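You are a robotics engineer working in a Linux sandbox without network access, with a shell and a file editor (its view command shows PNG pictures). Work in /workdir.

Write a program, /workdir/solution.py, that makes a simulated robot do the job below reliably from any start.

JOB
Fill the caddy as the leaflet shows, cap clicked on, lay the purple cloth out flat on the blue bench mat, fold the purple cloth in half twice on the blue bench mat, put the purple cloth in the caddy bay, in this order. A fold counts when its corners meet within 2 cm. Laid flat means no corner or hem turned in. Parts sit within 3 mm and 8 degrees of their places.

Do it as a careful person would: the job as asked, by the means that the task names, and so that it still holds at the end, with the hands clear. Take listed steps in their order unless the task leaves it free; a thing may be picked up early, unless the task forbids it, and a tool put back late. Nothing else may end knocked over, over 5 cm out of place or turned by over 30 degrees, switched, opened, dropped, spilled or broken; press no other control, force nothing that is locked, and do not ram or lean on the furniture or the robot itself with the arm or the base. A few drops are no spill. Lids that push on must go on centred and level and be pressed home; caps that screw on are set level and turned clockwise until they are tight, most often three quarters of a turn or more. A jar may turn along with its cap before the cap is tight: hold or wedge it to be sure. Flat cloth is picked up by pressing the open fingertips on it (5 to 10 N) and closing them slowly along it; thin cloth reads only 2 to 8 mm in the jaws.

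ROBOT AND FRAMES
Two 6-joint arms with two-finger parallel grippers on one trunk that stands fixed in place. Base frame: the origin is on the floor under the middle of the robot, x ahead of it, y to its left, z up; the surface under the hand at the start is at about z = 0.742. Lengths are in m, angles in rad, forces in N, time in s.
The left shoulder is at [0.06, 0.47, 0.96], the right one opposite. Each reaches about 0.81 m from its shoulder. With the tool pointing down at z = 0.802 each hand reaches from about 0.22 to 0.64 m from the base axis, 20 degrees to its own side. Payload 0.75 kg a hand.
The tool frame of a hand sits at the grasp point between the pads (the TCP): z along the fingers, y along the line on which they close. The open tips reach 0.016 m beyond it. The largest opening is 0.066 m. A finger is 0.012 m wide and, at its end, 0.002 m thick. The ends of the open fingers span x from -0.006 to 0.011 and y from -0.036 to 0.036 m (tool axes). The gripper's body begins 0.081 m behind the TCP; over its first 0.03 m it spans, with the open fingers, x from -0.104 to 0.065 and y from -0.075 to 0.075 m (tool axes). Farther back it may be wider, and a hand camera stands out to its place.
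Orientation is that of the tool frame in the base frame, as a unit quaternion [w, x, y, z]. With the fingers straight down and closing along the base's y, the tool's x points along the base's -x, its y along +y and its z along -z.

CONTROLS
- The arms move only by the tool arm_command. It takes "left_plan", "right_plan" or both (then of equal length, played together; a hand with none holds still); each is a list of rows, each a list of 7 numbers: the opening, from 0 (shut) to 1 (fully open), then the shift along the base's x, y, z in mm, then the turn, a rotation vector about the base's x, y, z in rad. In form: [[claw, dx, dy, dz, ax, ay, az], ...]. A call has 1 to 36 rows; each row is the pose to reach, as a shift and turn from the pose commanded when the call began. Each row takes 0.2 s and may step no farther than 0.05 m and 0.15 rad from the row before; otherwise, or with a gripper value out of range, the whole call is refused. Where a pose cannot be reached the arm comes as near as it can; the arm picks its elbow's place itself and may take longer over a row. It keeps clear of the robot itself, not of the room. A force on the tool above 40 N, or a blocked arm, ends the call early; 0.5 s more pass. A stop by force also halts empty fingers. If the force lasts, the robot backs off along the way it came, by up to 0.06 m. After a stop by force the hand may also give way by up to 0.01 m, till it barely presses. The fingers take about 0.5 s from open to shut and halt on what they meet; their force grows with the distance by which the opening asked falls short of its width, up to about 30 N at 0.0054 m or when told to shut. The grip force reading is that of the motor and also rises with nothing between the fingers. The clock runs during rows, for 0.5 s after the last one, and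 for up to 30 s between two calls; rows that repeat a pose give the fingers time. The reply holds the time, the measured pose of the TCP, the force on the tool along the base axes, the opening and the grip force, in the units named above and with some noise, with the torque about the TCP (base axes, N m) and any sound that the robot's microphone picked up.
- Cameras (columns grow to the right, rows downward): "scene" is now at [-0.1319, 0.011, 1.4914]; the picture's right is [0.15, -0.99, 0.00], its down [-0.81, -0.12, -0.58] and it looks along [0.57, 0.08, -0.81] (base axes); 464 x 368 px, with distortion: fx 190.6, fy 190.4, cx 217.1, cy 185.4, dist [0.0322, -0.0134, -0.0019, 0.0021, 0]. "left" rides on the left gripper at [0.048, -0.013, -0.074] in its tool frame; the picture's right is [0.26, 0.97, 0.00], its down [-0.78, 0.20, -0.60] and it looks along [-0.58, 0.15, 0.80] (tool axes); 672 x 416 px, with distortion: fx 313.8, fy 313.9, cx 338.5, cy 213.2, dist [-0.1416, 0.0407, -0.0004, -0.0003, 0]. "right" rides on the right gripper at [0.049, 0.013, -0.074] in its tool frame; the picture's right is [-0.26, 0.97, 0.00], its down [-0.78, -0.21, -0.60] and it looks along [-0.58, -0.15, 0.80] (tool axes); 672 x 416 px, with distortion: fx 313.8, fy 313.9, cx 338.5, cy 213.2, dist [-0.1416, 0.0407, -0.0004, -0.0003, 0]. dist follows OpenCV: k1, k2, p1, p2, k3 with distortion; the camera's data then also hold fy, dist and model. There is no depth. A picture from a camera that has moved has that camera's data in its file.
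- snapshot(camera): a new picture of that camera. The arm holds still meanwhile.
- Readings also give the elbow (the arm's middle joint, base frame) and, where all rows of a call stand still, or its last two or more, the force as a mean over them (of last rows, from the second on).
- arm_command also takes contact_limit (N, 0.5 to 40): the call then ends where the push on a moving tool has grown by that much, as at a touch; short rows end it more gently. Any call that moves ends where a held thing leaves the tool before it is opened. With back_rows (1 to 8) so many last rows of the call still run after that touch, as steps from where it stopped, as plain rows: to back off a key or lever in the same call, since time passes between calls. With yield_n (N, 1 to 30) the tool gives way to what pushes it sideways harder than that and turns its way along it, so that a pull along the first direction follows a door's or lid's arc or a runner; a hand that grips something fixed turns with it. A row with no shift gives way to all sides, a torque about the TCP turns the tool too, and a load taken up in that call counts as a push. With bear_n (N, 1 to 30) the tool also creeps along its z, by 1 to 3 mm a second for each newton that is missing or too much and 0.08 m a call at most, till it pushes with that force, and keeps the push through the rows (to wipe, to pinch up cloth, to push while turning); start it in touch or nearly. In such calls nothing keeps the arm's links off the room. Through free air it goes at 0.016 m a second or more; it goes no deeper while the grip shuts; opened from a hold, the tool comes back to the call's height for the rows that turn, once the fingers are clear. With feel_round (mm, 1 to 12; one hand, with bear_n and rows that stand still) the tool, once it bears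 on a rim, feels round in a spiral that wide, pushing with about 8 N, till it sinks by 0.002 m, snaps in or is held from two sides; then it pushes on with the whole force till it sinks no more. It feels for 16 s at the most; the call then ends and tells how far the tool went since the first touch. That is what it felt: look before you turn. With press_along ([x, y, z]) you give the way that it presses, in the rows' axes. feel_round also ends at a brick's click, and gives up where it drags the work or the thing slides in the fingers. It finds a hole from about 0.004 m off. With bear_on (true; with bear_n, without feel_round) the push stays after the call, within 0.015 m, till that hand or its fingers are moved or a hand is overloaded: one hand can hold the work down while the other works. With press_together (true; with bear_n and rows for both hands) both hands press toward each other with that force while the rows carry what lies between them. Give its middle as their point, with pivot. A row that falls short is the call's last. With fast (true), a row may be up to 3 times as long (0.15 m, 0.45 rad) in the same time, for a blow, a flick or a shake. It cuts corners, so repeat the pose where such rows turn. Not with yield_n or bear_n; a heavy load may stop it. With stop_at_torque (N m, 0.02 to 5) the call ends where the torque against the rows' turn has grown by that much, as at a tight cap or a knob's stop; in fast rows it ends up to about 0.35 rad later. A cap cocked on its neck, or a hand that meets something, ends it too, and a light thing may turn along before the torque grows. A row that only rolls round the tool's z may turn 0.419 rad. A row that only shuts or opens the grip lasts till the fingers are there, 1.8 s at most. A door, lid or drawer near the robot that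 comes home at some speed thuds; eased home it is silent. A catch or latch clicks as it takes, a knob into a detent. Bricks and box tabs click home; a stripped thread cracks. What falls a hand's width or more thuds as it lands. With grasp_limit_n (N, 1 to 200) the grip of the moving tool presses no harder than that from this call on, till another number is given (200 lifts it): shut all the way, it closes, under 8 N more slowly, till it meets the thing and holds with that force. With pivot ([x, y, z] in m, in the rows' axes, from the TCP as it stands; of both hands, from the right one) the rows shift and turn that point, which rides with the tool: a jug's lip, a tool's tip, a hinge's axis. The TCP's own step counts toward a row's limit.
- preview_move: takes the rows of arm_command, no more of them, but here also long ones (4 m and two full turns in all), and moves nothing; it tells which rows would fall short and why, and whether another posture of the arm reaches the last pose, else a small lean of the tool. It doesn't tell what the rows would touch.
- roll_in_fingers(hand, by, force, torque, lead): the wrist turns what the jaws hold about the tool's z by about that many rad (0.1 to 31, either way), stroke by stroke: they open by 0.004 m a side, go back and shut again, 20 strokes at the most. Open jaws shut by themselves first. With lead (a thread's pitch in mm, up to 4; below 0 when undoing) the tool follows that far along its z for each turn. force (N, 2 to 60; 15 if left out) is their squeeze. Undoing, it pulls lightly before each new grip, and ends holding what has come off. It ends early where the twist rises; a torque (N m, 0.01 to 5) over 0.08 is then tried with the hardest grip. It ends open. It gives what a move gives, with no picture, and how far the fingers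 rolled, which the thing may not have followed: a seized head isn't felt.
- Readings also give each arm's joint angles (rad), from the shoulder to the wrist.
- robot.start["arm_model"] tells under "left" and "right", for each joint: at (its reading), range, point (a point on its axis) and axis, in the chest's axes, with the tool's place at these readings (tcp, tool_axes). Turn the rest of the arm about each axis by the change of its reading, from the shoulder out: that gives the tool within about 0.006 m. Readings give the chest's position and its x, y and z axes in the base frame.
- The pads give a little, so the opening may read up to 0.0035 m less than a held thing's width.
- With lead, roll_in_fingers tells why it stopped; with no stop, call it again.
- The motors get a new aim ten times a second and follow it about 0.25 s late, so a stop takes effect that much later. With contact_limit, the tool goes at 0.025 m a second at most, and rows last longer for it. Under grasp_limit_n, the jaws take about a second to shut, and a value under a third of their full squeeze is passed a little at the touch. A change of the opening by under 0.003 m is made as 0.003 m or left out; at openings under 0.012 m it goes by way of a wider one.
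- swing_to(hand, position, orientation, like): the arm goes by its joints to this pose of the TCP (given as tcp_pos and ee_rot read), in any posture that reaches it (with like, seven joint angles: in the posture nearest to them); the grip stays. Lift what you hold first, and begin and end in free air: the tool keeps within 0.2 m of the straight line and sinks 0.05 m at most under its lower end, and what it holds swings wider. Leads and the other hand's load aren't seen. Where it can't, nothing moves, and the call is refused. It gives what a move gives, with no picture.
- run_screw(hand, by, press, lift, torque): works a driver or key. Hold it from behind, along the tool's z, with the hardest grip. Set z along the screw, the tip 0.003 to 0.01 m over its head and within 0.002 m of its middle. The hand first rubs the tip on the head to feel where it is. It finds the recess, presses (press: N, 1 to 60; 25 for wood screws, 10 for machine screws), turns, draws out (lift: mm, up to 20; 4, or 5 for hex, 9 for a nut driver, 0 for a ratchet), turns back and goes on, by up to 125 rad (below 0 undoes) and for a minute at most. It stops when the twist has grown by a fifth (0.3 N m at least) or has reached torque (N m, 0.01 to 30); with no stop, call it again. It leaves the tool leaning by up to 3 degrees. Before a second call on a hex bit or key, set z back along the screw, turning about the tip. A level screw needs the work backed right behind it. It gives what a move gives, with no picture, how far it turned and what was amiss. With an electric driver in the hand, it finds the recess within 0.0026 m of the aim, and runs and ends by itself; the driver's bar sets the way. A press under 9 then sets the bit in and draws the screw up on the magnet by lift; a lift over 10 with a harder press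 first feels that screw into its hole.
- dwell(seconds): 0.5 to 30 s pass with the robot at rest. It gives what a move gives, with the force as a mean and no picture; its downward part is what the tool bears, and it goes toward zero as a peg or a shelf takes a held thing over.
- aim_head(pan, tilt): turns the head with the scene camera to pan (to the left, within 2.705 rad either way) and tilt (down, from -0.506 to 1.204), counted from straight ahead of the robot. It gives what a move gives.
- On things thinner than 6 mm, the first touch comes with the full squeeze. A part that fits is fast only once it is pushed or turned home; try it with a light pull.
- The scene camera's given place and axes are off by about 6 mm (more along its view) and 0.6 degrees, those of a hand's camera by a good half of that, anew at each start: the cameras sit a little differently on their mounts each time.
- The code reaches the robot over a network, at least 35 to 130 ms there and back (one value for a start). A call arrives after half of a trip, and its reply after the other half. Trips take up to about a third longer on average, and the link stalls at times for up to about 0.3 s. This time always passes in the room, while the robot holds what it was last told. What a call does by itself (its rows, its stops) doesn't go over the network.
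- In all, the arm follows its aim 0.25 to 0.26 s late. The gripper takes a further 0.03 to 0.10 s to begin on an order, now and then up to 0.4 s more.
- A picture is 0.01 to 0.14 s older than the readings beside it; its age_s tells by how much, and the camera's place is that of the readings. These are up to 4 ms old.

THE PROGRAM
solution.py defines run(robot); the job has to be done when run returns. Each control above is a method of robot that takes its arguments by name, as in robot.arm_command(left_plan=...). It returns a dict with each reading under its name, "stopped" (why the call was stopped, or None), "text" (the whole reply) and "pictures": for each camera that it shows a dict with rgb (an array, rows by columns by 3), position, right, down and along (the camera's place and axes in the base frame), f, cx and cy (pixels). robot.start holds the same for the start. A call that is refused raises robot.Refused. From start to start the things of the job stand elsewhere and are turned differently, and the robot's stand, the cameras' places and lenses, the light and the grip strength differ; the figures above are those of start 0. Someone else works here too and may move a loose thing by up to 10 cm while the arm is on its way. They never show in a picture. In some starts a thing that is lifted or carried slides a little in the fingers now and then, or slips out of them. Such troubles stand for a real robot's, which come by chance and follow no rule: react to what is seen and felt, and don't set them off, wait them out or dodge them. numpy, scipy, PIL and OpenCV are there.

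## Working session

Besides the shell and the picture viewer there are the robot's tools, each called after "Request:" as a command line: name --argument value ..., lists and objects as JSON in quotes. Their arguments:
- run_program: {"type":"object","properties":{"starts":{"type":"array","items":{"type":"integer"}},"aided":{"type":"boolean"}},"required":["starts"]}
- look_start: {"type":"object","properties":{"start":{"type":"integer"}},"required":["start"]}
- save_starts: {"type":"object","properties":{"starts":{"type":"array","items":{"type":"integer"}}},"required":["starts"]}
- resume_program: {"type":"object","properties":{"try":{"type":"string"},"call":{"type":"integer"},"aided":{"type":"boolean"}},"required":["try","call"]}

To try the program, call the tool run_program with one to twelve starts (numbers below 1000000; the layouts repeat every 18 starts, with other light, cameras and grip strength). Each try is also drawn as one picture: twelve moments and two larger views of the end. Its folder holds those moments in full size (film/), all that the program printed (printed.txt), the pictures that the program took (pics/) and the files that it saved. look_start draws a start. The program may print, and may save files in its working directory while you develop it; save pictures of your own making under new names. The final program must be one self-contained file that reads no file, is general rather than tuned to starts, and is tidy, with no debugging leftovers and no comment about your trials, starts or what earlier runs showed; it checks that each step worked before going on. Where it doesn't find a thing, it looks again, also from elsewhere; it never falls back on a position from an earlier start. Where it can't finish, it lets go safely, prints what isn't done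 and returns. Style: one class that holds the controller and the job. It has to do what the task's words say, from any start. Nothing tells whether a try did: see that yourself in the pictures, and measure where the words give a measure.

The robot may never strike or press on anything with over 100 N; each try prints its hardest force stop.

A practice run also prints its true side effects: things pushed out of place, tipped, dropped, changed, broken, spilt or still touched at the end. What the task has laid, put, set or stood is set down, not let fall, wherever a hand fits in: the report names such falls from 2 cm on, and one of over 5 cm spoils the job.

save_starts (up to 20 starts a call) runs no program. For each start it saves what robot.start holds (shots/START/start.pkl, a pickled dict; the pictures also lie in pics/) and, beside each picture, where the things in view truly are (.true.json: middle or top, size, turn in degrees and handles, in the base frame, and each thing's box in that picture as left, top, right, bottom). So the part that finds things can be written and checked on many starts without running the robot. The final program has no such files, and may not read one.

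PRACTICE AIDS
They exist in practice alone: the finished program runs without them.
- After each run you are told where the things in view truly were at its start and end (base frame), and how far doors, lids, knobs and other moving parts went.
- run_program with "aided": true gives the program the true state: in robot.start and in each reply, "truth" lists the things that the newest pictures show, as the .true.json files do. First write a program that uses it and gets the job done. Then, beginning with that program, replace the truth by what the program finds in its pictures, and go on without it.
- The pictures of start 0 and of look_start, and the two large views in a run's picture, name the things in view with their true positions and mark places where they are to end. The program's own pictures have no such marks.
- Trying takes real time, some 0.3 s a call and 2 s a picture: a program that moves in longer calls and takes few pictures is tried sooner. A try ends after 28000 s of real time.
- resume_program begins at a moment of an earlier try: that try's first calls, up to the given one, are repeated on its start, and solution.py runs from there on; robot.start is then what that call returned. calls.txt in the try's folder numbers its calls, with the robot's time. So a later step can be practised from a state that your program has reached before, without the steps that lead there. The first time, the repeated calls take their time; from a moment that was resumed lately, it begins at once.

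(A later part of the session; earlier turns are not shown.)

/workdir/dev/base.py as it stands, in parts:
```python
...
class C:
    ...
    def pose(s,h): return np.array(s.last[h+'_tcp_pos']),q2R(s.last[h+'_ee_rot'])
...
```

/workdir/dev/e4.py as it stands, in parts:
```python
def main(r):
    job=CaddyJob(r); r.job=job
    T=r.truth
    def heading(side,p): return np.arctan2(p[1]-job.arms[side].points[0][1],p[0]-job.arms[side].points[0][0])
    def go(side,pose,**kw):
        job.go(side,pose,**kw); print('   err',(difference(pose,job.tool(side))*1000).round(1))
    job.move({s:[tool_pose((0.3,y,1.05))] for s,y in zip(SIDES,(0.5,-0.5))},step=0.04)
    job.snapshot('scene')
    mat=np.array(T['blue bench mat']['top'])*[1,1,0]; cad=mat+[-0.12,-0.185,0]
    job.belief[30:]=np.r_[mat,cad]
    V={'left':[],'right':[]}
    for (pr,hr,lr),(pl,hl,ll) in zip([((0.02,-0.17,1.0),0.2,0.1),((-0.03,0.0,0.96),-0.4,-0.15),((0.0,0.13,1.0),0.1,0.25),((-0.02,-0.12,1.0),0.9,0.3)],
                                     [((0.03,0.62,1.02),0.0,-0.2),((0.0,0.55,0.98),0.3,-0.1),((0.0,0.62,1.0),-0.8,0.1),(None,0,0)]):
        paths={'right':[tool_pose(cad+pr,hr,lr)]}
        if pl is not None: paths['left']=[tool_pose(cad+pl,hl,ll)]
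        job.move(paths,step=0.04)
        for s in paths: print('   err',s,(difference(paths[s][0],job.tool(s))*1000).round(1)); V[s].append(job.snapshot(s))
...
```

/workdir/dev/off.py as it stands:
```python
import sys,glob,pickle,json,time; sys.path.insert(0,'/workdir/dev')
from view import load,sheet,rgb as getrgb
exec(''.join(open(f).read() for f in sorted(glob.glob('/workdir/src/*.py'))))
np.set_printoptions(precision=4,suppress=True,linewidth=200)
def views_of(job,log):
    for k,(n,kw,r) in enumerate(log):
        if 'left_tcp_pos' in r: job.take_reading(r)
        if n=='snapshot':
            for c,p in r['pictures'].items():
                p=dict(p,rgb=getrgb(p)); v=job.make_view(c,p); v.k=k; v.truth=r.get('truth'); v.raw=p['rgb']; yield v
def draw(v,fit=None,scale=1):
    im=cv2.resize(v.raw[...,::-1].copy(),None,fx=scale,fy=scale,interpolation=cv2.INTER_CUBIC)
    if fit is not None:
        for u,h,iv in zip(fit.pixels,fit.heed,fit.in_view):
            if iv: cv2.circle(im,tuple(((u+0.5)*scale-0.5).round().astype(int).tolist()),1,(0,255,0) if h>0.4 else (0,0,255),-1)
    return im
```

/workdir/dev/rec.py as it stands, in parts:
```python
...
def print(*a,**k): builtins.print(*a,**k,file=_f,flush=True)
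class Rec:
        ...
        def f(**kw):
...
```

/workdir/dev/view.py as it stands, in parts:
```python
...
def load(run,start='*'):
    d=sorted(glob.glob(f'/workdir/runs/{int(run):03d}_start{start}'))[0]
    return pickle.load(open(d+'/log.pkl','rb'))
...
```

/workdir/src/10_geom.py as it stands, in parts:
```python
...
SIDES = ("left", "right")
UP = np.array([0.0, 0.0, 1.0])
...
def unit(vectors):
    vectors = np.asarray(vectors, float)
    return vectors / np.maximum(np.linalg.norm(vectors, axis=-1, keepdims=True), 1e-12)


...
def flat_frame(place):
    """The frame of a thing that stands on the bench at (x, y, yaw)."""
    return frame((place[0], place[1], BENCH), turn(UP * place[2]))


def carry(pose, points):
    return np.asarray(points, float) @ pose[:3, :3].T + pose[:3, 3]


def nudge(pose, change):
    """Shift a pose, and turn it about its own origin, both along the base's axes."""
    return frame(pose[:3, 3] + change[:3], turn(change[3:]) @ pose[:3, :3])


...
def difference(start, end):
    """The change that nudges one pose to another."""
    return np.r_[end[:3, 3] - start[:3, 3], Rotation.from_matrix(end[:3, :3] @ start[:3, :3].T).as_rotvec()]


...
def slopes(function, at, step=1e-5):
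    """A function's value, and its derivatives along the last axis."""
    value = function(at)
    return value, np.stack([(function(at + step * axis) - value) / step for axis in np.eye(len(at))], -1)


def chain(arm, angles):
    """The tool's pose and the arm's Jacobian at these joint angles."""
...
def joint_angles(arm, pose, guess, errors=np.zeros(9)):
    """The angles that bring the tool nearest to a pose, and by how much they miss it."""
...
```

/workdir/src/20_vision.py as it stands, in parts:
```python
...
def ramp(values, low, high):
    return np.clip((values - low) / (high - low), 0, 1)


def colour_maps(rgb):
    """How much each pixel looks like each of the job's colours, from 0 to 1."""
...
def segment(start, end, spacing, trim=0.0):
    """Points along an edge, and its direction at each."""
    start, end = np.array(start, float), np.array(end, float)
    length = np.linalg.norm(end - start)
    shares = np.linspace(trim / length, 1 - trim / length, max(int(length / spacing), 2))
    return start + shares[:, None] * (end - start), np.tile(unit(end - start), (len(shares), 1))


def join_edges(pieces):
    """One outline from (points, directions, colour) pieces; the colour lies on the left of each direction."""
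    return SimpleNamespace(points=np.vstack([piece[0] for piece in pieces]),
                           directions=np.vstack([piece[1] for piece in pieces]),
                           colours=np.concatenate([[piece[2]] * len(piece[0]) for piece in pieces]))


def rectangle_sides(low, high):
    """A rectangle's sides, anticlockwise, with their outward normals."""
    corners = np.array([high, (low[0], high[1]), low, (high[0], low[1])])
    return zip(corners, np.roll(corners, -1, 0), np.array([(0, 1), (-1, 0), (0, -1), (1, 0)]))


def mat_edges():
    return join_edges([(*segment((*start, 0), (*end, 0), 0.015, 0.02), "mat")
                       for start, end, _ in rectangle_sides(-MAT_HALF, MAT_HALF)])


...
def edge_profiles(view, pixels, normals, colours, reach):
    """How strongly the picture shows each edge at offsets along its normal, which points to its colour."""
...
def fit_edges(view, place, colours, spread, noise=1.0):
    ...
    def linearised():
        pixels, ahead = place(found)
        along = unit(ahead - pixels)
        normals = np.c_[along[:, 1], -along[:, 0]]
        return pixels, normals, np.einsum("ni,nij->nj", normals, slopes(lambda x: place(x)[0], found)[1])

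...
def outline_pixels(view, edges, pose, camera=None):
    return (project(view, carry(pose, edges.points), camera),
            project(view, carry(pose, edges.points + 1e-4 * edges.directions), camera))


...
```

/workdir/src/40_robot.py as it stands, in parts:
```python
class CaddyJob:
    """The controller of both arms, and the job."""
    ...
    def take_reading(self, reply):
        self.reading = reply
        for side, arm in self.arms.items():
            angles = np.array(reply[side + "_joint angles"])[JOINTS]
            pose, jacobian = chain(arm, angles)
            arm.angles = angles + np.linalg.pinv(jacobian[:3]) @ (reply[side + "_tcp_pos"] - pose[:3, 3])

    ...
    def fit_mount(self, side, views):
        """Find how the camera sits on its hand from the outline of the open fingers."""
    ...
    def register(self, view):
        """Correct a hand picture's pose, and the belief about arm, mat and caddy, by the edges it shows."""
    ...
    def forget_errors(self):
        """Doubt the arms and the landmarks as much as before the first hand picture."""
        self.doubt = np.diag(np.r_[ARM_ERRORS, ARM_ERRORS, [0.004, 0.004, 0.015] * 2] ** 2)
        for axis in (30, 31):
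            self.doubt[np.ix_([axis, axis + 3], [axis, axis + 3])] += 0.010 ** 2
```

```bash
cd /workdir/dev; cat > t3.py <<'E'
from off import *
for st in (14,0):
    log=load(6,st); job=CaddyJob(SimpleNamespace(start=log[0][2])); s='right'; arm=job.arms[s]; prev=arm.angles; cmd=chain(arm,arm.angles)[0]; pc=prev
    for k,(n,kw,r) in enumerate(log):
        if n!='arm_command': continue
        job.take_reading(r)
        if s+'_plan' in kw:
            rows=np.array(kw[s+'_plan'])[:,1:]/[1000,1000,1000,1,1,1]
            pen=nudge(cmd,rows[-2]) if len(rows)>1 else cmd
            cmd=nudge(cmd,rows[-1]); a=arm.angles; c=joint_angles(arm,cmd,a)[0]; c2=joint_angles(arm,pen,a)[0]
            print(st,k,'laststep',((c-c2)*1000).round(0).astype(int),'cmd-ang',((c-a)*1000).round(1),(difference(chain(arm,a)[0],cmd)*1000).round(1))
            prev=a
E
python3 t3.py
```

```text
14 1 laststep [-122   26    2    1   -7 -122] cmd-ang [  0.6  10.7   3.8 -13.3  -6.7   0.9] [  1.1  -2.7  -3.7 -12.2   9.4   0.2]
14 3 laststep [ -3  26   4   5 -48 -39] cmd-ang [  5.3   2.8  15.7 -15.1 -20.9   5.7] [ -0.2  -1.3  -5.4 -14.5  -0.2   2.4]
14 6 laststep [ 69  34 -12  33  -9 143] cmd-ang [-3.7  7.7 -3.   4.3 -6.   2.6] [ 2.1  0.7 -1.5  3.6  0.6 -8.2]
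14 9 laststep [ 27  13 -21 -26 -12  -5] cmd-ang [  3.8  12.4 -15.   -9.5  -3.5   0.1] [  3.6   3.8   0.6  -1.5 -10.8   6.5]
14 12 laststep [-143   33  -28   45   50 -241] cmd-ang [ 15.9  -0.2   2.2 -16.  -30.4  17.1] [  4.4  -0.2  -0.8 -18.5 -19.9  -5.5]
14 14 laststep [-29  28 -41 -28  31  61] cmd-ang [ 13.2   2.3   8.  -24.5 -23.4  23.6] [  2.3  -2.6  -3.  -27.9  -0.7  -8.6]
14 24 laststep [  0  86 -32  -2 -54   3] cmd-ang [  9.1  21.5 -38.9 -29.8   0.5  30.6] [ 10.6   1.    1.9 -16.3 -18.1  -7.3]
14 26 laststep [ -2 -72 -22   9  72  -9] cmd-ang [  4.5 -14.6 -28.7 -16.2   9.1  10.6] [  6.2  -0.1  16.9 -10.6 -34.8  -1. ]
14 27 laststep [  0  93 -21  -1 -72   2] cmd-ang [ 10.2  25.2 -46.  -26.3   6.2  25.8] [ 10.5   5.8   2.1  -8.6 -18.9  -2.4]
14 29 laststep [  2 -74 -24  -3  81   5] cmd-ang [ 13.6  -9.3 -29.9 -23.2   8.2  29.2] [  5.3   5.2  14.6  -0.2 -33.5  -7.1]
14 30 laststep [  0  70  -9  -2 -61   2] cmd-ang [  6.   11.5 -20.6 -30.5  -7.2  30.4] [  6.3   4.5   1.8  -0.2 -22.7  -6.1]
14 32 laststep [ -1 -94 -26   0  99  -5] cmd-ang [  1.7 -12.9 -18.8 -22.7   3.1  14.9] [  5.5   1.4  11.9   7.6 -32.1  -4.2]
14 33 laststep [  0  82 -48   0 -34   1] cmd-ang [  9.   13.7 -35.5 -27.2   3.3  31.3] [  7.5   2.8   4.4 -10.5 -22.1 -13.4]
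14 35 laststep [  3 -74  25  -2  47   5] cmd-ang [ 13.1 -23.6   4.  -27.1  -0.4  26.6] [ -1.4   2.2  11.7 -12.  -24.2  -7.3]
14 36 laststep [ 58 -25  88   3 -16 -17] cmd-ang [ 16.  -18.5   7.8 -20.9  -6.6  19.4] [ -1.6   2.9   5.7  -5.8 -22.9   7. ]
14 38 laststep [-28 -32  58 -25 -65  82] cmd-ang [  4.   -2.7   0.1 -30.1  -7.9  39.3] [  2.5  -1.2   1.6  -7.9 -16.3 -15.9]
14 40 laststep [ -75  -27   65  104 -100 -173] cmd-ang [  2.8   2.1   6.  -36.2 -28.5  35.4] [  2.8  -1.7  -0.4  -9.5 -20.9  -7. ]
14 42 laststep [ -6  33 -27   7  -7 -22] cmd-ang [  9.3  18.9 -10.2 -58.9 -30.3  65.9] [  7.3  -0.1  -1.8 -13.2 -20.7 -12.8]
14 43 laststep [ 20 -26  23 -40  -1  54] cmd-ang [ 16.3   1.4  -0.5 -57.  -15.2  63.9] [  2.    2.3   0.7 -11.4 -14.6  -3.2]
14 44 laststep [ -8  22 -26  25  21 -28] cmd-ang [  8.   22.2 -16.1 -54.6 -18.8  63.7] [  7.4  -0.   -2.1 -11.8 -12.3 -14.2]
14 45 laststep [ -2   4  27 -17 -27  20] cmd-ang [  7.   25.3   2.  -60.8 -26.4  72.4] [  1.8  -1.8  -8.2 -14.6   0.9 -18.3]
14 46 laststep [  0   4 -24  11   9  -2] cmd-ang [  7.5  23.6 -20.2 -44.9 -17.8  55.5] [  8.6   1.   -1.4  -7.  -13.8 -13.1]
0 1 laststep [-158   -6  -22    2    6 -158] cmd-ang [ 19.8  -4.5   7.7 -16.6 -21.5  21.8] [  2.4   1.1  -1.2 -18.8 -15.6  -2. ]
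0 3 laststep [ 18  81 -67  -1 -30 -14] cmd-ang [ 14.8  11.6  -4.6 -25.8 -18.9  11.8] [  5.3   1.2  -2.9 -23.6 -12.7   8.3]
0 6 laststep [ 48  31 -23  31  14 127] cmd-ang [ 6.3  7.1  2.1 -0.9 -7.7  9.5] [-0.2  2.4 -3.6 -3.   1.3 -3.6]
0 9 laststep [ 22  12 -23 -23 -13 -14] cmd-ang [  6.6   8.4 -11.1 -13.9  -0.8   4.2] [  1.9   2.7   0.1  -6.5 -12.    4.4]
0 12 laststep [-100   -8    9   46   35 -201] cmd-ang [  5.7 -23.1  27.5 -13.9 -31.5   0.4] [ -2.4  -1.2  -0.4 -14.  -26.6   0.8]
0 14 laststep [-63  27 -21 -26  33  27] cmd-ang [  9.   -1.7   6.5 -26.6 -20.   25.3] [  0.8  -3.7  -1.4 -30.6  -1.4 -14.7]
0 24 laststep [  0  95 -73   0 -22   1] cmd-ang [ 11.4  -5.8  -6.6 -34.3  -7.6  24.5] [  2.3   3.1   7.1 -11.8 -29.1  -4.8]
0 26 laststep [  0 -86  33   6  47  -8] cmd-ang [  7.1 -43.5  31.5 -22.  -14.4   8.3] [ -3.5  -1.2  15.9  -4.5 -32.    1.6]
0 27 laststep [  0  93 -52   0 -40   1] cmd-ang [  4.3   0.   -7.2 -22.1 -12.5  17. ] [  3.8   1.9   3.6   1.8 -25.5  -7.8]
0 29 laststep [ -4 -71  20   0  58   3] cmd-ang [  5.4 -28.7  14.6 -25.1  -9.1  23.3] [  0.1  -1.8  12.4   3.  -29.3 -14.5]
0 30 laststep [  0  63 -22  -1 -41   1] cmd-ang [ 13.6  10.6 -16.1 -33.2 -12.7  31.8] [  3.5   5.9   0.5  -5.5 -26.9  -4.7]
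0 32 laststep [  4 -75   6  -3  75  -3] cmd-ang [  8.5 -26.9   1.5 -24.7  -1.1  15.6] [ -0.1   0.4  14.1   0.7 -32.9  -0.7]
0 33 laststep [  0  80 -41  -1 -39   1] cmd-ang [  9.3  11.3 -17.1 -25.3 -13.3  22.8] [  6.2   2.6   0.6 -12.2 -22.2  -4.8]
0 35 laststep [  2 -68  30  -1  44   0] cmd-ang [ 13.2  -8.6  -8.  -25.6  -1.1  24.4] [  1.8   3.2   7.7 -13.  -21.2  -4.2]
0 36 laststep [ 57  50 -40   7  33 -11] cmd-ang [ 11.7  21.1 -34.7 -25.1   4.5  16.6] [  5.9   5.1  -0.5 -14.7 -18.5   3.2]
0 38 laststep [ -39  -56  113    9 -128  -21] cmd-ang [  9.2 -18.7   6.6 -33.8 -15.1  37.1] [  1.9   0.9   8.2  -5.9 -31.4  -9.6]
0 40 laststep [-19 -27  57 -75 -70 119] cmd-ang [  3.   -3.8  -6.9 -62.   -2.7  72.9] [  4.6  -2.    5.2  -6.5 -21.8 -22.5]
0 42 laststep [-12  40 -43  34  16 -31] cmd-ang [  9.   18.8 -25.5 -63.3   5.7  67.8] [  7.    1.2  -0.3 -15.6 -10.3 -13.1]
0 43 laststep [ 17   2  -1 -20   3  17] cmd-ang [ 12.   16.6 -24.  -50.    7.3  53.7] [  5.6   3.4  -0.  -12.6  -8.4  -6.1]
0 44 laststep [-10 -28  27  24 -10 -26] cmd-ang [  1.8  -5.2  -8.4 -39.9  -2.1  38.1] [  4.5  -1.    6.   -7.1 -21.2  -7.3]
0 45 laststep [ -5  26 -23   4  -7  -9] cmd-ang [  3.2  10.4 -14.5 -50.3  -5.1  46.7] [  5.9  -0.6   0.9 -12.4 -16.3  -6.8]
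0 46 laststep [  8 -27  31 -17  -2  16] cmd-ang [ 11.7 -10.    2.  -69.2  -7.   69.6] [  1.8   0.9   5.6 -13.7 -24.5  -6.4]
```

```bash
cd /workdir/dev; cat > t3.py <<'E'
from off import *
for st in (14,0):
    log=load(6,st); job=CaddyJob(SimpleNamespace(start=log[0][2])); s='right'; arm=job.arms[s]; prev=arm.angles; cmd=chain(arm,arm.angles)[0]; pc=prev
    print(log[0][2]['right_ee_rot'],log[0][2]['right_tcp_pos'],log[0][2]['left_ee_rot'],log[0][2]['left_tcp_pos']); cmd[:3,:3]=np.diag([-1.,1,-1])
    for k,(n,kw,r) in enumerate(log):
        if n!='arm_command': continue
        job.take_reading(r)
        if s+'_plan' in kw:
            rows=np.array(kw[s+'_plan'])[:,1:]/[1000,1000,1000,1,1,1]
            pen=nudge(cmd,rows[-2]) if len(rows)>1 else cmd
            cmd=nudge(cmd,rows[-1]); a=arm.angles; c=joint_angles(arm,cmd,a)[0]; c2=joint_angles(arm,pen,a)[0]
            print(st,k,'laststep',((c-c2)*1000).round(0).astype(int),'cmd-ang',((c-a)*1000).round(1),(difference(chain(arm,a)[0],cmd)*1000).round(1))
            prev=a
E
python3 t3.py
```

```text
[-0.006, -0.002, 1.0, -0.008] [0.3046, -0.1798, 1.0677] [-0.005, 0.001, 1.0, 0.01] [0.2787, 0.0788, 1.0484]
14 1 laststep [-123   28    1    2   -6 -122] cmd-ang [-13.4   3.4   9.7   3.6 -16.   -9.7] [ 1.1 -2.7 -3.7  3.2 -3.5 -4.1]
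14 3 laststep [ -3  26   4   6 -47 -40] cmd-ang [ -8.3  -1.6  20.7   6.3 -27.9 -10.8] [-0.2 -1.3 -5.4  3.5 -9.8 -0.1]
14 6 laststep [ 71  33 -11  30  -9 146] cmd-ang [ -4.2  -5.5  10.    5.6 -25.8   5.7] [  2.1   0.7  -1.5  12.3 -17.1 -14. ]
14 9 laststep [ 27  13 -21 -26 -13  -5] cmd-ang [  2.3   0.4   1.5  -8.3 -28.3   2.8] [  3.6   3.8   0.6  15.7 -22.1   6.4]
14 12 laststep [-141   36  -30   41   54 -237] cmd-ang [ -0.4   5.6   0.6   6.  -21.2  -3.2] [  4.4  -0.2  -0.8   1.6 -15.4  -4.8]
14 14 laststep [-29  27 -41 -29  30  62] cmd-ang [ -1.1  -0.6  10.5  -4.6 -27.7  12. ] [  2.3  -2.6  -3.  -12.5 -13.7 -12.5]
14 24 laststep [  0  86 -31  -1 -55   1] cmd-ang [  2.5  15.1 -25.1  -5.5 -20.3  11.4] [ 10.6   1.    1.9   0.1 -30.4  -5.8]
14 26 laststep [ -2 -73 -22   8  72  -8] cmd-ang [ -2.7 -21.6 -15.1   6.  -10.5  -5.2] [  6.2  -0.1  16.9   5.8 -47.    0.5]
14 27 laststep [  0  93 -21   0 -72   0] cmd-ang [  3.2  19.4 -33.1   0.1 -13.6   4.1] [ 10.5   5.8   2.1  11.  -24.8  -0.9]
14 29 laststep [  2 -75 -24  -4  82   7] cmd-ang [  6.2 -16.  -16.9  -0.4 -11.   12.5] [  5.3   5.2  14.6  19.4 -39.5  -5.6]
14 30 laststep [  0  71  -9   0 -62  -1] cmd-ang [ -1.8   6.3  -9.1  -0.4 -26.6   3.1] [  6.3   4.5   1.8  20.2 -21.3  -4.7]
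14 32 laststep [ -2 -94 -26  -2 100  -2] cmd-ang [ -7.  -19.2  -7.5   2.2 -14.8  -5.7] [  5.5   1.4  11.9  28.  -30.7  -2.6]
14 33 laststep [  0  82 -47   0 -35   0] cmd-ang [  3.    5.4 -17.8  -5.8 -19.   17.4] [  7.5   2.8   4.4   8.3 -30.1 -12. ]
14 35 laststep [  3 -74  25  -3  47   6] cmd-ang [  6.8 -32.   20.7  -6.9 -21.8  14.7] [ -1.4   2.2  11.7   6.9 -32.3  -6. ]
14 36 laststep [ 57 -24  87   3 -15 -18] cmd-ang [  7.3 -24.1  17.3   1.8 -21.    1.3] [ -1.6   2.9   5.7  14.6 -23.8   4.7]
14 38 laststep [-28 -32  58 -24 -67  81] cmd-ang [ -4.3  -9.2  11.9  -5.3 -29.   16. ] [  2.5  -1.2   1.6  11.  -24.3 -15.4]
14 40 laststep [ -77  -26   63  126  -96 -197] cmd-ang [ -9.   -0.3  14.3  33.5 -42.2 -36.7] [  2.8  -1.7  -0.4   9.3 -28.5  -3.5]
14 42 laststep [ -5  33 -27   9  -6 -24] cmd-ang [ -2.2  16.8  -2.1  12.4 -43.5  -7.7] [  7.3  -0.1  -1.8   5.7 -28.   -9.2]
14 43 laststep [ 20 -26  23 -42  -3  55] cmd-ang [  4.6  -1.    7.8  13.1 -29.7  -8.7] [  2.    2.3   0.7   7.4 -22.    0.6]
14 44 laststep [ -8  23 -26  22  22 -24] cmd-ang [ -3.5  19.8  -7.8  11.7 -32.7  -4.7] [  7.4  -0.   -2.1   7.1 -19.6 -10.8]
14 45 laststep [ -2   5  27 -13 -27  15] cmd-ang [ -4.6  22.9  10.3   9.9 -40.7  -0.9] [  1.8  -1.8  -8.2   4.2  -6.5 -14.7]
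14 46 laststep [  0   4 -24   9   8   0] cmd-ang [ -3.8  21.2 -11.8  24.3 -32.2 -15.9] [  8.6   1.   -1.4  11.8 -21.4  -9.5]
[-0.007, -0.003, 1.0, -0.009] [0.3313, -0.1209, 1.0308] [-0.007, 0.002, 1.0, 0.006] [0.3767, 0.1802, 0.9826]
0 1 laststep [-160   -4  -23    4    9 -159] cmd-ang [  4.1 -11.9  13.9   2.5 -31.1  11.4] [  2.4   1.1  -1.2  -1.6 -29.   -8. ]
0 3 laststep [ 19  81 -67   0 -30 -15] cmd-ang [  4.8   5.1   4.7  -4.6 -32.1   1.2] [  5.3   1.2  -2.9  -3.7 -22.4   4. ]
0 6 laststep [ 50  30 -23  28  13 128] cmd-ang [  5.6  -7.   20.9   0.9 -34.1  14.1] [ -0.2   2.4  -3.6   6.6 -17.4 -11.8]
0 9 laststep [ 22  12 -23 -23 -13 -15] cmd-ang [  4.2  -5.9  12.8  -9.3 -32.1   7.8] [  1.9   2.7   0.1  12.9 -23.5   2.8]
0 12 laststep [ -99   -6    6   44   40 -199] cmd-ang [ -7.6 -19.6  26.7  12.2 -24.8 -17.8] [ -2.4  -1.2  -0.4   7.8 -20.9   0. ]
0 14 laststep [-62  27 -21 -27  33  28] cmd-ang [ -6.7  -4.2   8.6  -4.9 -23.6  14.2] [  0.8  -3.7  -1.4 -13.3 -14.7 -20.5]
0 24 laststep [  0  94 -71   0 -23   0] cmd-ang [  5.3 -17.2  18.5 -10.9 -35.4  12. ] [  2.3   3.1   7.1  10.4 -33.2  -2.8]
0 26 laststep [  0 -86  32   6  48  -7] cmd-ang [  0.5 -54.   53.6   0.8 -39.7  -2.8] [ -3.5  -1.2  15.9  17.6 -36.    3.6]
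0 27 laststep [  0  93 -51   0 -41   0] cmd-ang [ -2.  -11.   16.3   0.4 -38.5   5.8] [  3.8   1.9   3.6  24.2 -22.9  -7.3]
0 29 laststep [ -4 -72  20  -1  58   4] cmd-ang [ -1.2 -39.6  36.4  -4.  -33.7  14.7] [  0.1  -1.8  12.4  25.4 -26.9 -14.4]
0 30 laststep [  0  63 -22   0 -41   0] cmd-ang [  6.8   3.1   0.5  -7.8 -35.7  14.9] [  3.5   5.9   0.5  17.1 -27.2  -4.4]
0 32 laststep [  4 -75   5  -4  76  -1] cmd-ang [  1.2 -35.   17.5  -1.7 -22.7   2.6] [ -0.1   0.4  14.1  23.3 -32.9  -0.6]
0 33 laststep [  0  80 -41   0 -40   0] cmd-ang [  2.5   3.3   0.1  -0.8 -36.2   7.7] [  6.2   2.6   0.6   8.3 -31.8  -4.4]
0 35 laststep [  2 -68  30  -2  45   1] cmd-ang [  6.  -16.8   8.2  -2.8 -22.9  11.5] [  1.8   3.2   7.7   7.5 -30.7  -4.1]
0 36 laststep [ 57  49 -40   6  33 -10] cmd-ang [  4.8  12.5 -18.4  -4.5 -16.2   6.7] [  5.9   5.1  -0.5   7.4 -21.   -0.5]
0 38 laststep [ -40  -55  112   14 -128  -28] cmd-ang [  0.8 -23.8  18.3  -1.1 -33.5  10.5] [  1.9   0.9   8.2  16.4 -35.3  -9.2]
0 40 laststep [-19 -27  58 -75 -73 118] cmd-ang [ -5.2  -8.3   5.9 -22.7 -29.8  36.4] [  4.6  -2.    5.2  13.4 -31.7 -18.7]
0 42 laststep [-12  40 -43  34  16 -31] cmd-ang [  1.1  14.2 -12.5 -24.  -21.   31.6] [  7.    1.2  -0.3   4.3 -20.5  -9.6]
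0 43 laststep [ 17   2  -1 -21   2  18] cmd-ang [  4.   11.9 -10.9 -12.2 -19.7  18.9] [  5.6   3.4  -0.    7.4 -18.3  -2.5]
0 44 laststep [-10 -27  27  27  -9 -29] cmd-ang [ -6.4  -9.7   4.3   0.9 -28.5   0.2] [  4.5  -1.    6.   12.9 -31.2  -3.8]
0 45 laststep [ -4  26 -23   5  -6 -10] cmd-ang [ -4.9   6.1  -1.7  -8.4 -31.5   7.8] [  5.9  -0.6   0.9   7.5 -26.3  -3.3]
0 46 laststep [  8 -27  31 -18  -2  16] cmd-ang [  3.5 -14.5  14.6 -28.1 -33.5  31.2] [  1.8   0.9   5.6   6.4 -34.4  -2.8]
```

```bash
cd /workdir; ls -l --time-style=full-iso runs/006_start*/log.* runs/006_start*/solution.py runs/006_start*/film.png runs/006_start*/pics | cut -c30- | awk 'NR<12 || NR>40' | head -30; nproc
```

```text
545 1970-01-01 00:00:00.000000000 +0000 runs/006_start0/film.png
525 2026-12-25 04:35:47.632418303 +0000 runs/006_start0/log.pkl
304 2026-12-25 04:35:47.620418303 +0000 runs/006_start0/log.txt
265 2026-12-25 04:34:29.140518957 +0000 runs/006_start0/solution.py
270 1970-01-01 00:00:00.000000000 +0000 runs/006_start14/film.png
161 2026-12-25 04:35:39.876418303 +0000 runs/006_start14/log.pkl
323 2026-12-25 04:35:39.864418303 +0000 runs/006_start14/log.txt
265 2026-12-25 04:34:28.555529057 +0000 runs/006_start14/solution.py



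64 1970-01-01 00:00:00.000000000 +0000 026_left.png
77 1970-01-01 00:00:00.000000000 +0000 030_right.json
57 1970-01-01 00:00:00.000000000 +0000 030_right.png
78 1970-01-01 00:00:00.000000000 +0000 034_right.json
09 1970-01-01 00:00:00.000000000 +0000 034_right.png
79 1970-01-01 00:00:00.000000000 +0000 038_right.json
80 1970-01-01 00:00:00.000000000 +0000 038_right.png
78 1970-01-01 00:00:00.000000000 +0000 041_right.json
36 1970-01-01 00:00:00.000000000 +0000 041_right.png
78 1970-01-01 00:00:00.000000000 +0000 045_right.json
84 1970-01-01 00:00:00.000000000 +0000 045_right.png
78 1970-01-01 00:00:00.000000000 +0000 047_right.json
70 1970-01-01 00:00:00.000000000 +0000 047_right.png
76 1970-01-01 00:00:00.000000000 +0000 050_right.json
53 1970-01-01 00:00:00.000000000 +0000 050_right.png



75 1970-01-01 00:00:00.000000000 +0000 000_left.json
2
```

```bash
cd /workdir; python3 dev/view.py 6:14 37,39,13,18 2 2000
```

```text
(no output)
```

View /workdir/pics/a.png

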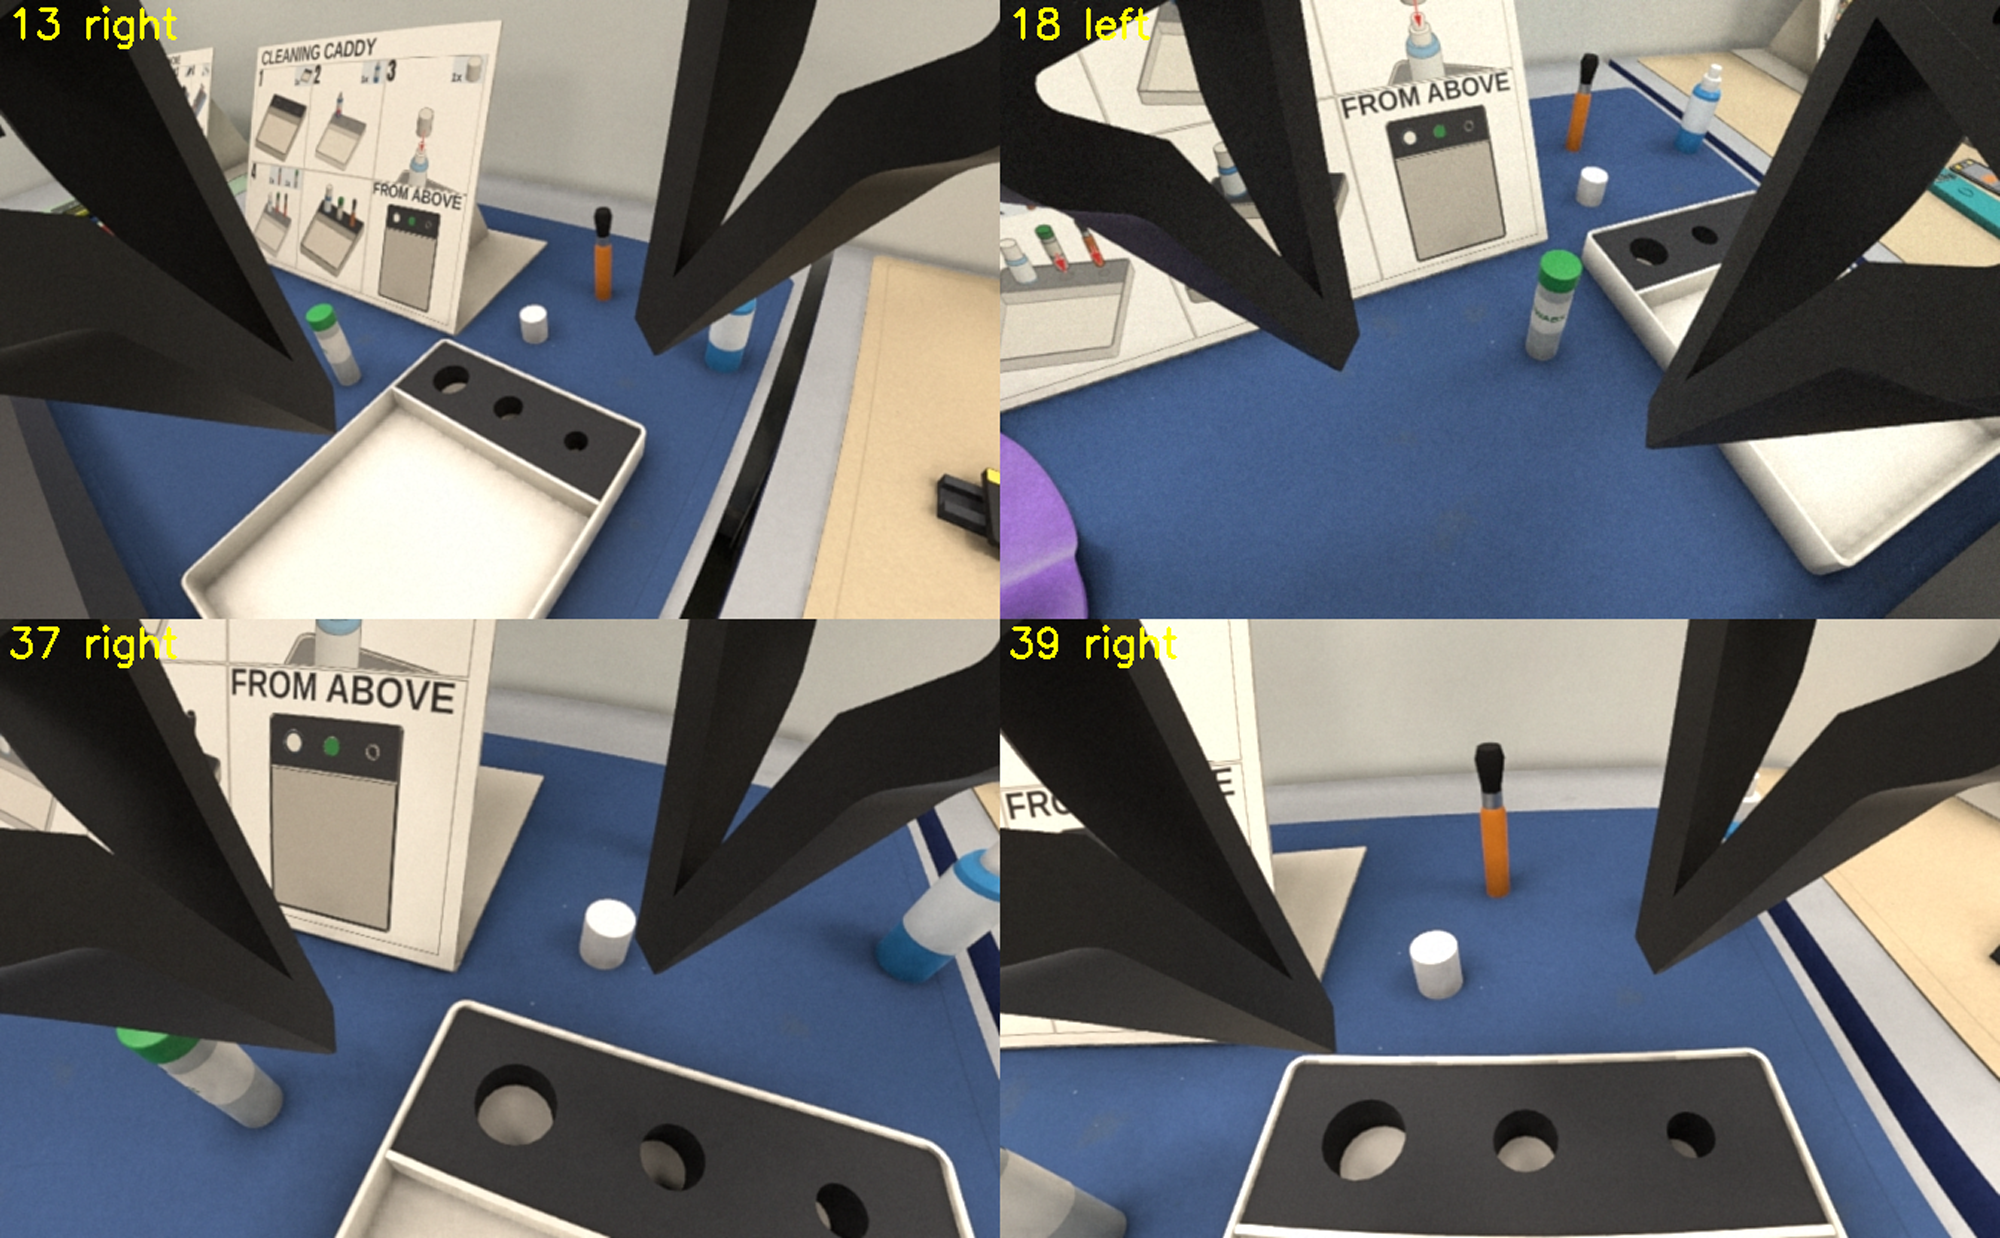

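```bash
cd /workdir/dev; cat > ba1.py <<'E'
from off import *
import os
if not os.path.exists('bav.pkl'):
    VS=[]
    for run,st in ((6,14),(6,0),(4,16),(4,10),(4,3)):
        log=load(run,st); job=CaddyJob(SimpleNamespace(start=log[0][2]))
        mat=np.array([t for t in log[0][2]['truth'] if t['name']=='blue bench mat'][0]['top'])*[1,1,0]; true=np.r_[mat,mat+[-0.12,-0.185,0]]
        V=[v for v in views_of(job,log) if v.camera!='scene']; job.belief[30:]=true
        for h in SIDES: job.fit_mount(h,[v for v in V if v.camera==h and v.gap>0.064][:4])
        for n in range(2):
            job.forget_errors(); job.belief[30:]=true; job.doubt[30:,30:]*=1e-4
            for v in V: f=job.register(v); v.n=f.heed.sum()
        for v in V:
            if v.n>50: VS.append(SimpleNamespace(raw=v.raw,clear=v.clear.astype(np.uint8),pose=v.pose,focal=v.focal,centre=v.centre,distortion=v.distortion,true=true,st=st,k=v.k,camera=v.camera,angles=v.angles,mount=job.arms[v.camera].mount))
    pickle.dump(VS,open('bav.pkl','wb'))
VS=pickle.load(open('bav.pkl','rb')); print(len(VS))
names='near far side foamh divh sx sy0 sy1 sy2 r0 r1 r2 hx hy rim bmat bout bfoam bhole'.split()
g0=np.array([67,130,96,28,30,98,60,0,-60,15.5,11.5,8.5,135,100,30,0,0,0,0])/1000
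sg=np.array([5,5,5,5,5,5,5,5,5,3,3,3,.01,.01,.01,1,1,1,1])/1000
def model(g,eye):
    G=dict(zip(names,g)); pieces=[]; cls=[]
    for (start,end,o),n in zip(rectangle_sides(-g[12:14],g[12:14]),(30,24,30,24)):
        h=0. if (eye[:2]-start)@o>0 else G['rim']
        pieces.append((*segment((*end,h),(*start,h),np.linalg.norm(end-start)/(n+.5),0.012),'mat')); cls+=[1]*n
    for (start,end,o),n in zip(rectangle_sides((G['near'],-G['side']),(G['far'],G['side'])),(10,30,10,30)):
        h=(G['divh'] if o[0]<0 else G['rim']) if (eye[:2]-start)@o>0 else G['foamh']
        pieces.append((*segment((*start,h),(*end,h),np.linalg.norm(end-start)/(n+.5),0.007),'dark')); cls+=[2]*n
    for y,r in zip(g[6:9],g[9:12]):
        a=np.arange(16)*np.pi/8; rad=np.c_[np.cos(a),np.sin(a),0*a]
        pieces.append((rad*r+(G['sx'],y,G['foamh']),-np.cross(UP,rad),'dark')); cls+=[3]*16
    return join_edges(pieces),np.array(cls)
M=mat_edges()
def pix(v,g,d,eye):
    E,cls=model(g,eye); cam=nudge(v.pose,d)
    p,a=np.concatenate([outline_pixels(v,M,flat_frame(v.true[:3]),cam),outline_pixels(v,E,flat_frame(v.true[3:]),cam)],1)
    al=unit(a-p); n=np.c_[al[:,1],-al[:,0]]; cls=np.r_[np.zeros(len(M.points),int),cls]
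    return p+n*g[15+cls][:,None]*1000,n,np.r_[M.colours,E.colours],cls
for gamma in (1,2.2):
  g=g0.copy(); P=np.diag(1/np.r_[[.01]*3,[.03]*3]**2)
  for v in VS:
    v.d=np.zeros(6); v.eye=carry(np.linalg.inv(flat_frame(v.true[3:])),v.pose[:3,3])
    v.rgb=cv2.GaussianBlur((v.raw.astype(np.float32)/255)**gamma,(0,0),0.7)*255; v.maps={k:m for k,m in colour_maps(cv2.GaussianBlur(v.raw.astype(np.float32),(0,0),0.7)).items() if k in('mat','dark')}; v.clear=v.clear.astype(np.float32)
  for it,reach in enumerate((3,2,2,2)):
    H=np.diag(1/sg**2); b=-(g-g0)/sg**2; st=[]; res=[[],[],[],[]]
    for v in VS:
        p,n,col,cls=pix(v,g,v.d,v.eye)
        offsets,step,gate=edge_profiles(v,p,n,col,reach); rows=np.arange(len(p))
        peak=np.clip(np.argmax(step*gate*np.exp(-(offsets/reach)**2/2),1),1,len(offsets)-2)
        be,top,af=step[rows,peak-1],step[rows,peak],step[rows,peak+1]
        m=offsets[peak]+np.clip((be-af)/np.minimum(be-2*top+af,-1e-6),-2,2)/4
        w=(ramp(top,5,14) if gamma==1 else ramp(top,1,3))*(gate[rows,peak]>0.4)*(top>=0.9*np.maximum(be,af))/(1+(m/(0.3*reach))**2)**2*4
        J=np.einsum('ni,nij->nj',n,slopes(lambda x:pix(v,x[6:],x[:6],v.eye)[0],np.r_[v.d,g],1e-6)[1])
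        A=J.T@(J*w[:,None]); r=J.T@(w*m); A[:6,:6]+=P; r[:6]-=P@v.d; Ai=np.linalg.inv(A[:6,:6])
        H+=A[6:,6:]-A[6:,:6]@Ai@A[:6,6:]; b+=r[6:]-A[6:,:6]@Ai@r[:6]; st.append((Ai,A[:6,6:],r[:6]))
        for c in range(4): res[c]+=list(m[(cls==c)&(w>0.5)])
    dg=np.linalg.solve(H,b); g+=dg
    for v,(Ai,B,r) in zip(VS,st): v.d+=Ai@(r-B@dg)
  print(gamma,[(len(x),np.std(x).round(3)) for x in res]); print(dict(zip(names,(g*1000).round(2).tolist()))); print(np.sqrt(np.diag(np.linalg.inv(H)))*1000); print(np.mean([v.d for v in VS],0)*1000,np.std([v.d for v in VS],0)*1000)
E
time python3 ba1.py
```

```text
135
1 [(4904, np.float64(0.213)), (7035, np.float64(0.236)), (8394, np.float64(0.216)), (5311, np.float64(0.242))]
{'near': 67.05, 'far': 132.87, 'side': 97.87, 'foamh': 27.69, 'divh': 28.92, 'sx': 100.16, 'sy0': 60.09, 'sy1': -0.05, 'sy2': -60.2, 'r0': 15.91, 'r1': 11.89, 'r2': 8.84, 'hx': 135.0, 'hy': 99.97, 'rim': 29.99, 'bmat': -0.01, 'bout': -0.05, 'bfoam': 0.42, 'bhole': -0.31}
[0.0479 0.0439 0.0336 0.0406 0.074  0.0343 0.0302 0.0254 0.0281 0.0277 0.0257 0.0254 0.0091 0.0087 0.0099 0.0324 0.0247 0.021  0.0179]
[-0.1485  0.2537 -0.2834 -0.4405 -0.4067  0.3732] [0.8156 1.0749 0.6417 2.1343 1.8622 1.3196]
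2.2 [(4893, np.float64(0.22)), (6537, np.float64(0.25)), (8251, np.float64(0.229)), (5330, np.float64(0.226))]
{'near': 66.88, 'far': 133.34, 'side': 98.29, 'foamh': 27.82, 'divh': 28.93, 'sx': 100.27, 'sy0': 60.17, 'sy1': -0.04, 'sy2': -60.24, 'r0': 15.83, 'r1': 11.85, 'r2': 8.86, 'hx': 135.0, 'hy': 99.96, 'rim': 30.0, 'bmat': -0.32, 'bout': -0.06, 'bfoam': 0.41, 'bhole': -0.03}
[0.0495 0.0459 0.0356 0.0409 0.0753 0.0347 0.0305 0.0253 0.0282 0.0271 0.025  0.0246 0.0092 0.0088 0.0099 0.0327 0.0248 0.0216 0.0176]
[-0.3042  0.3249 -0.0847 -0.5678 -0.6362  0.4337] [0.8282 1.2675 0.7256 2.4357 1.8564 1.4617]
real	1m51.606s
user	2m6.899s
sys	0m16.757s
```

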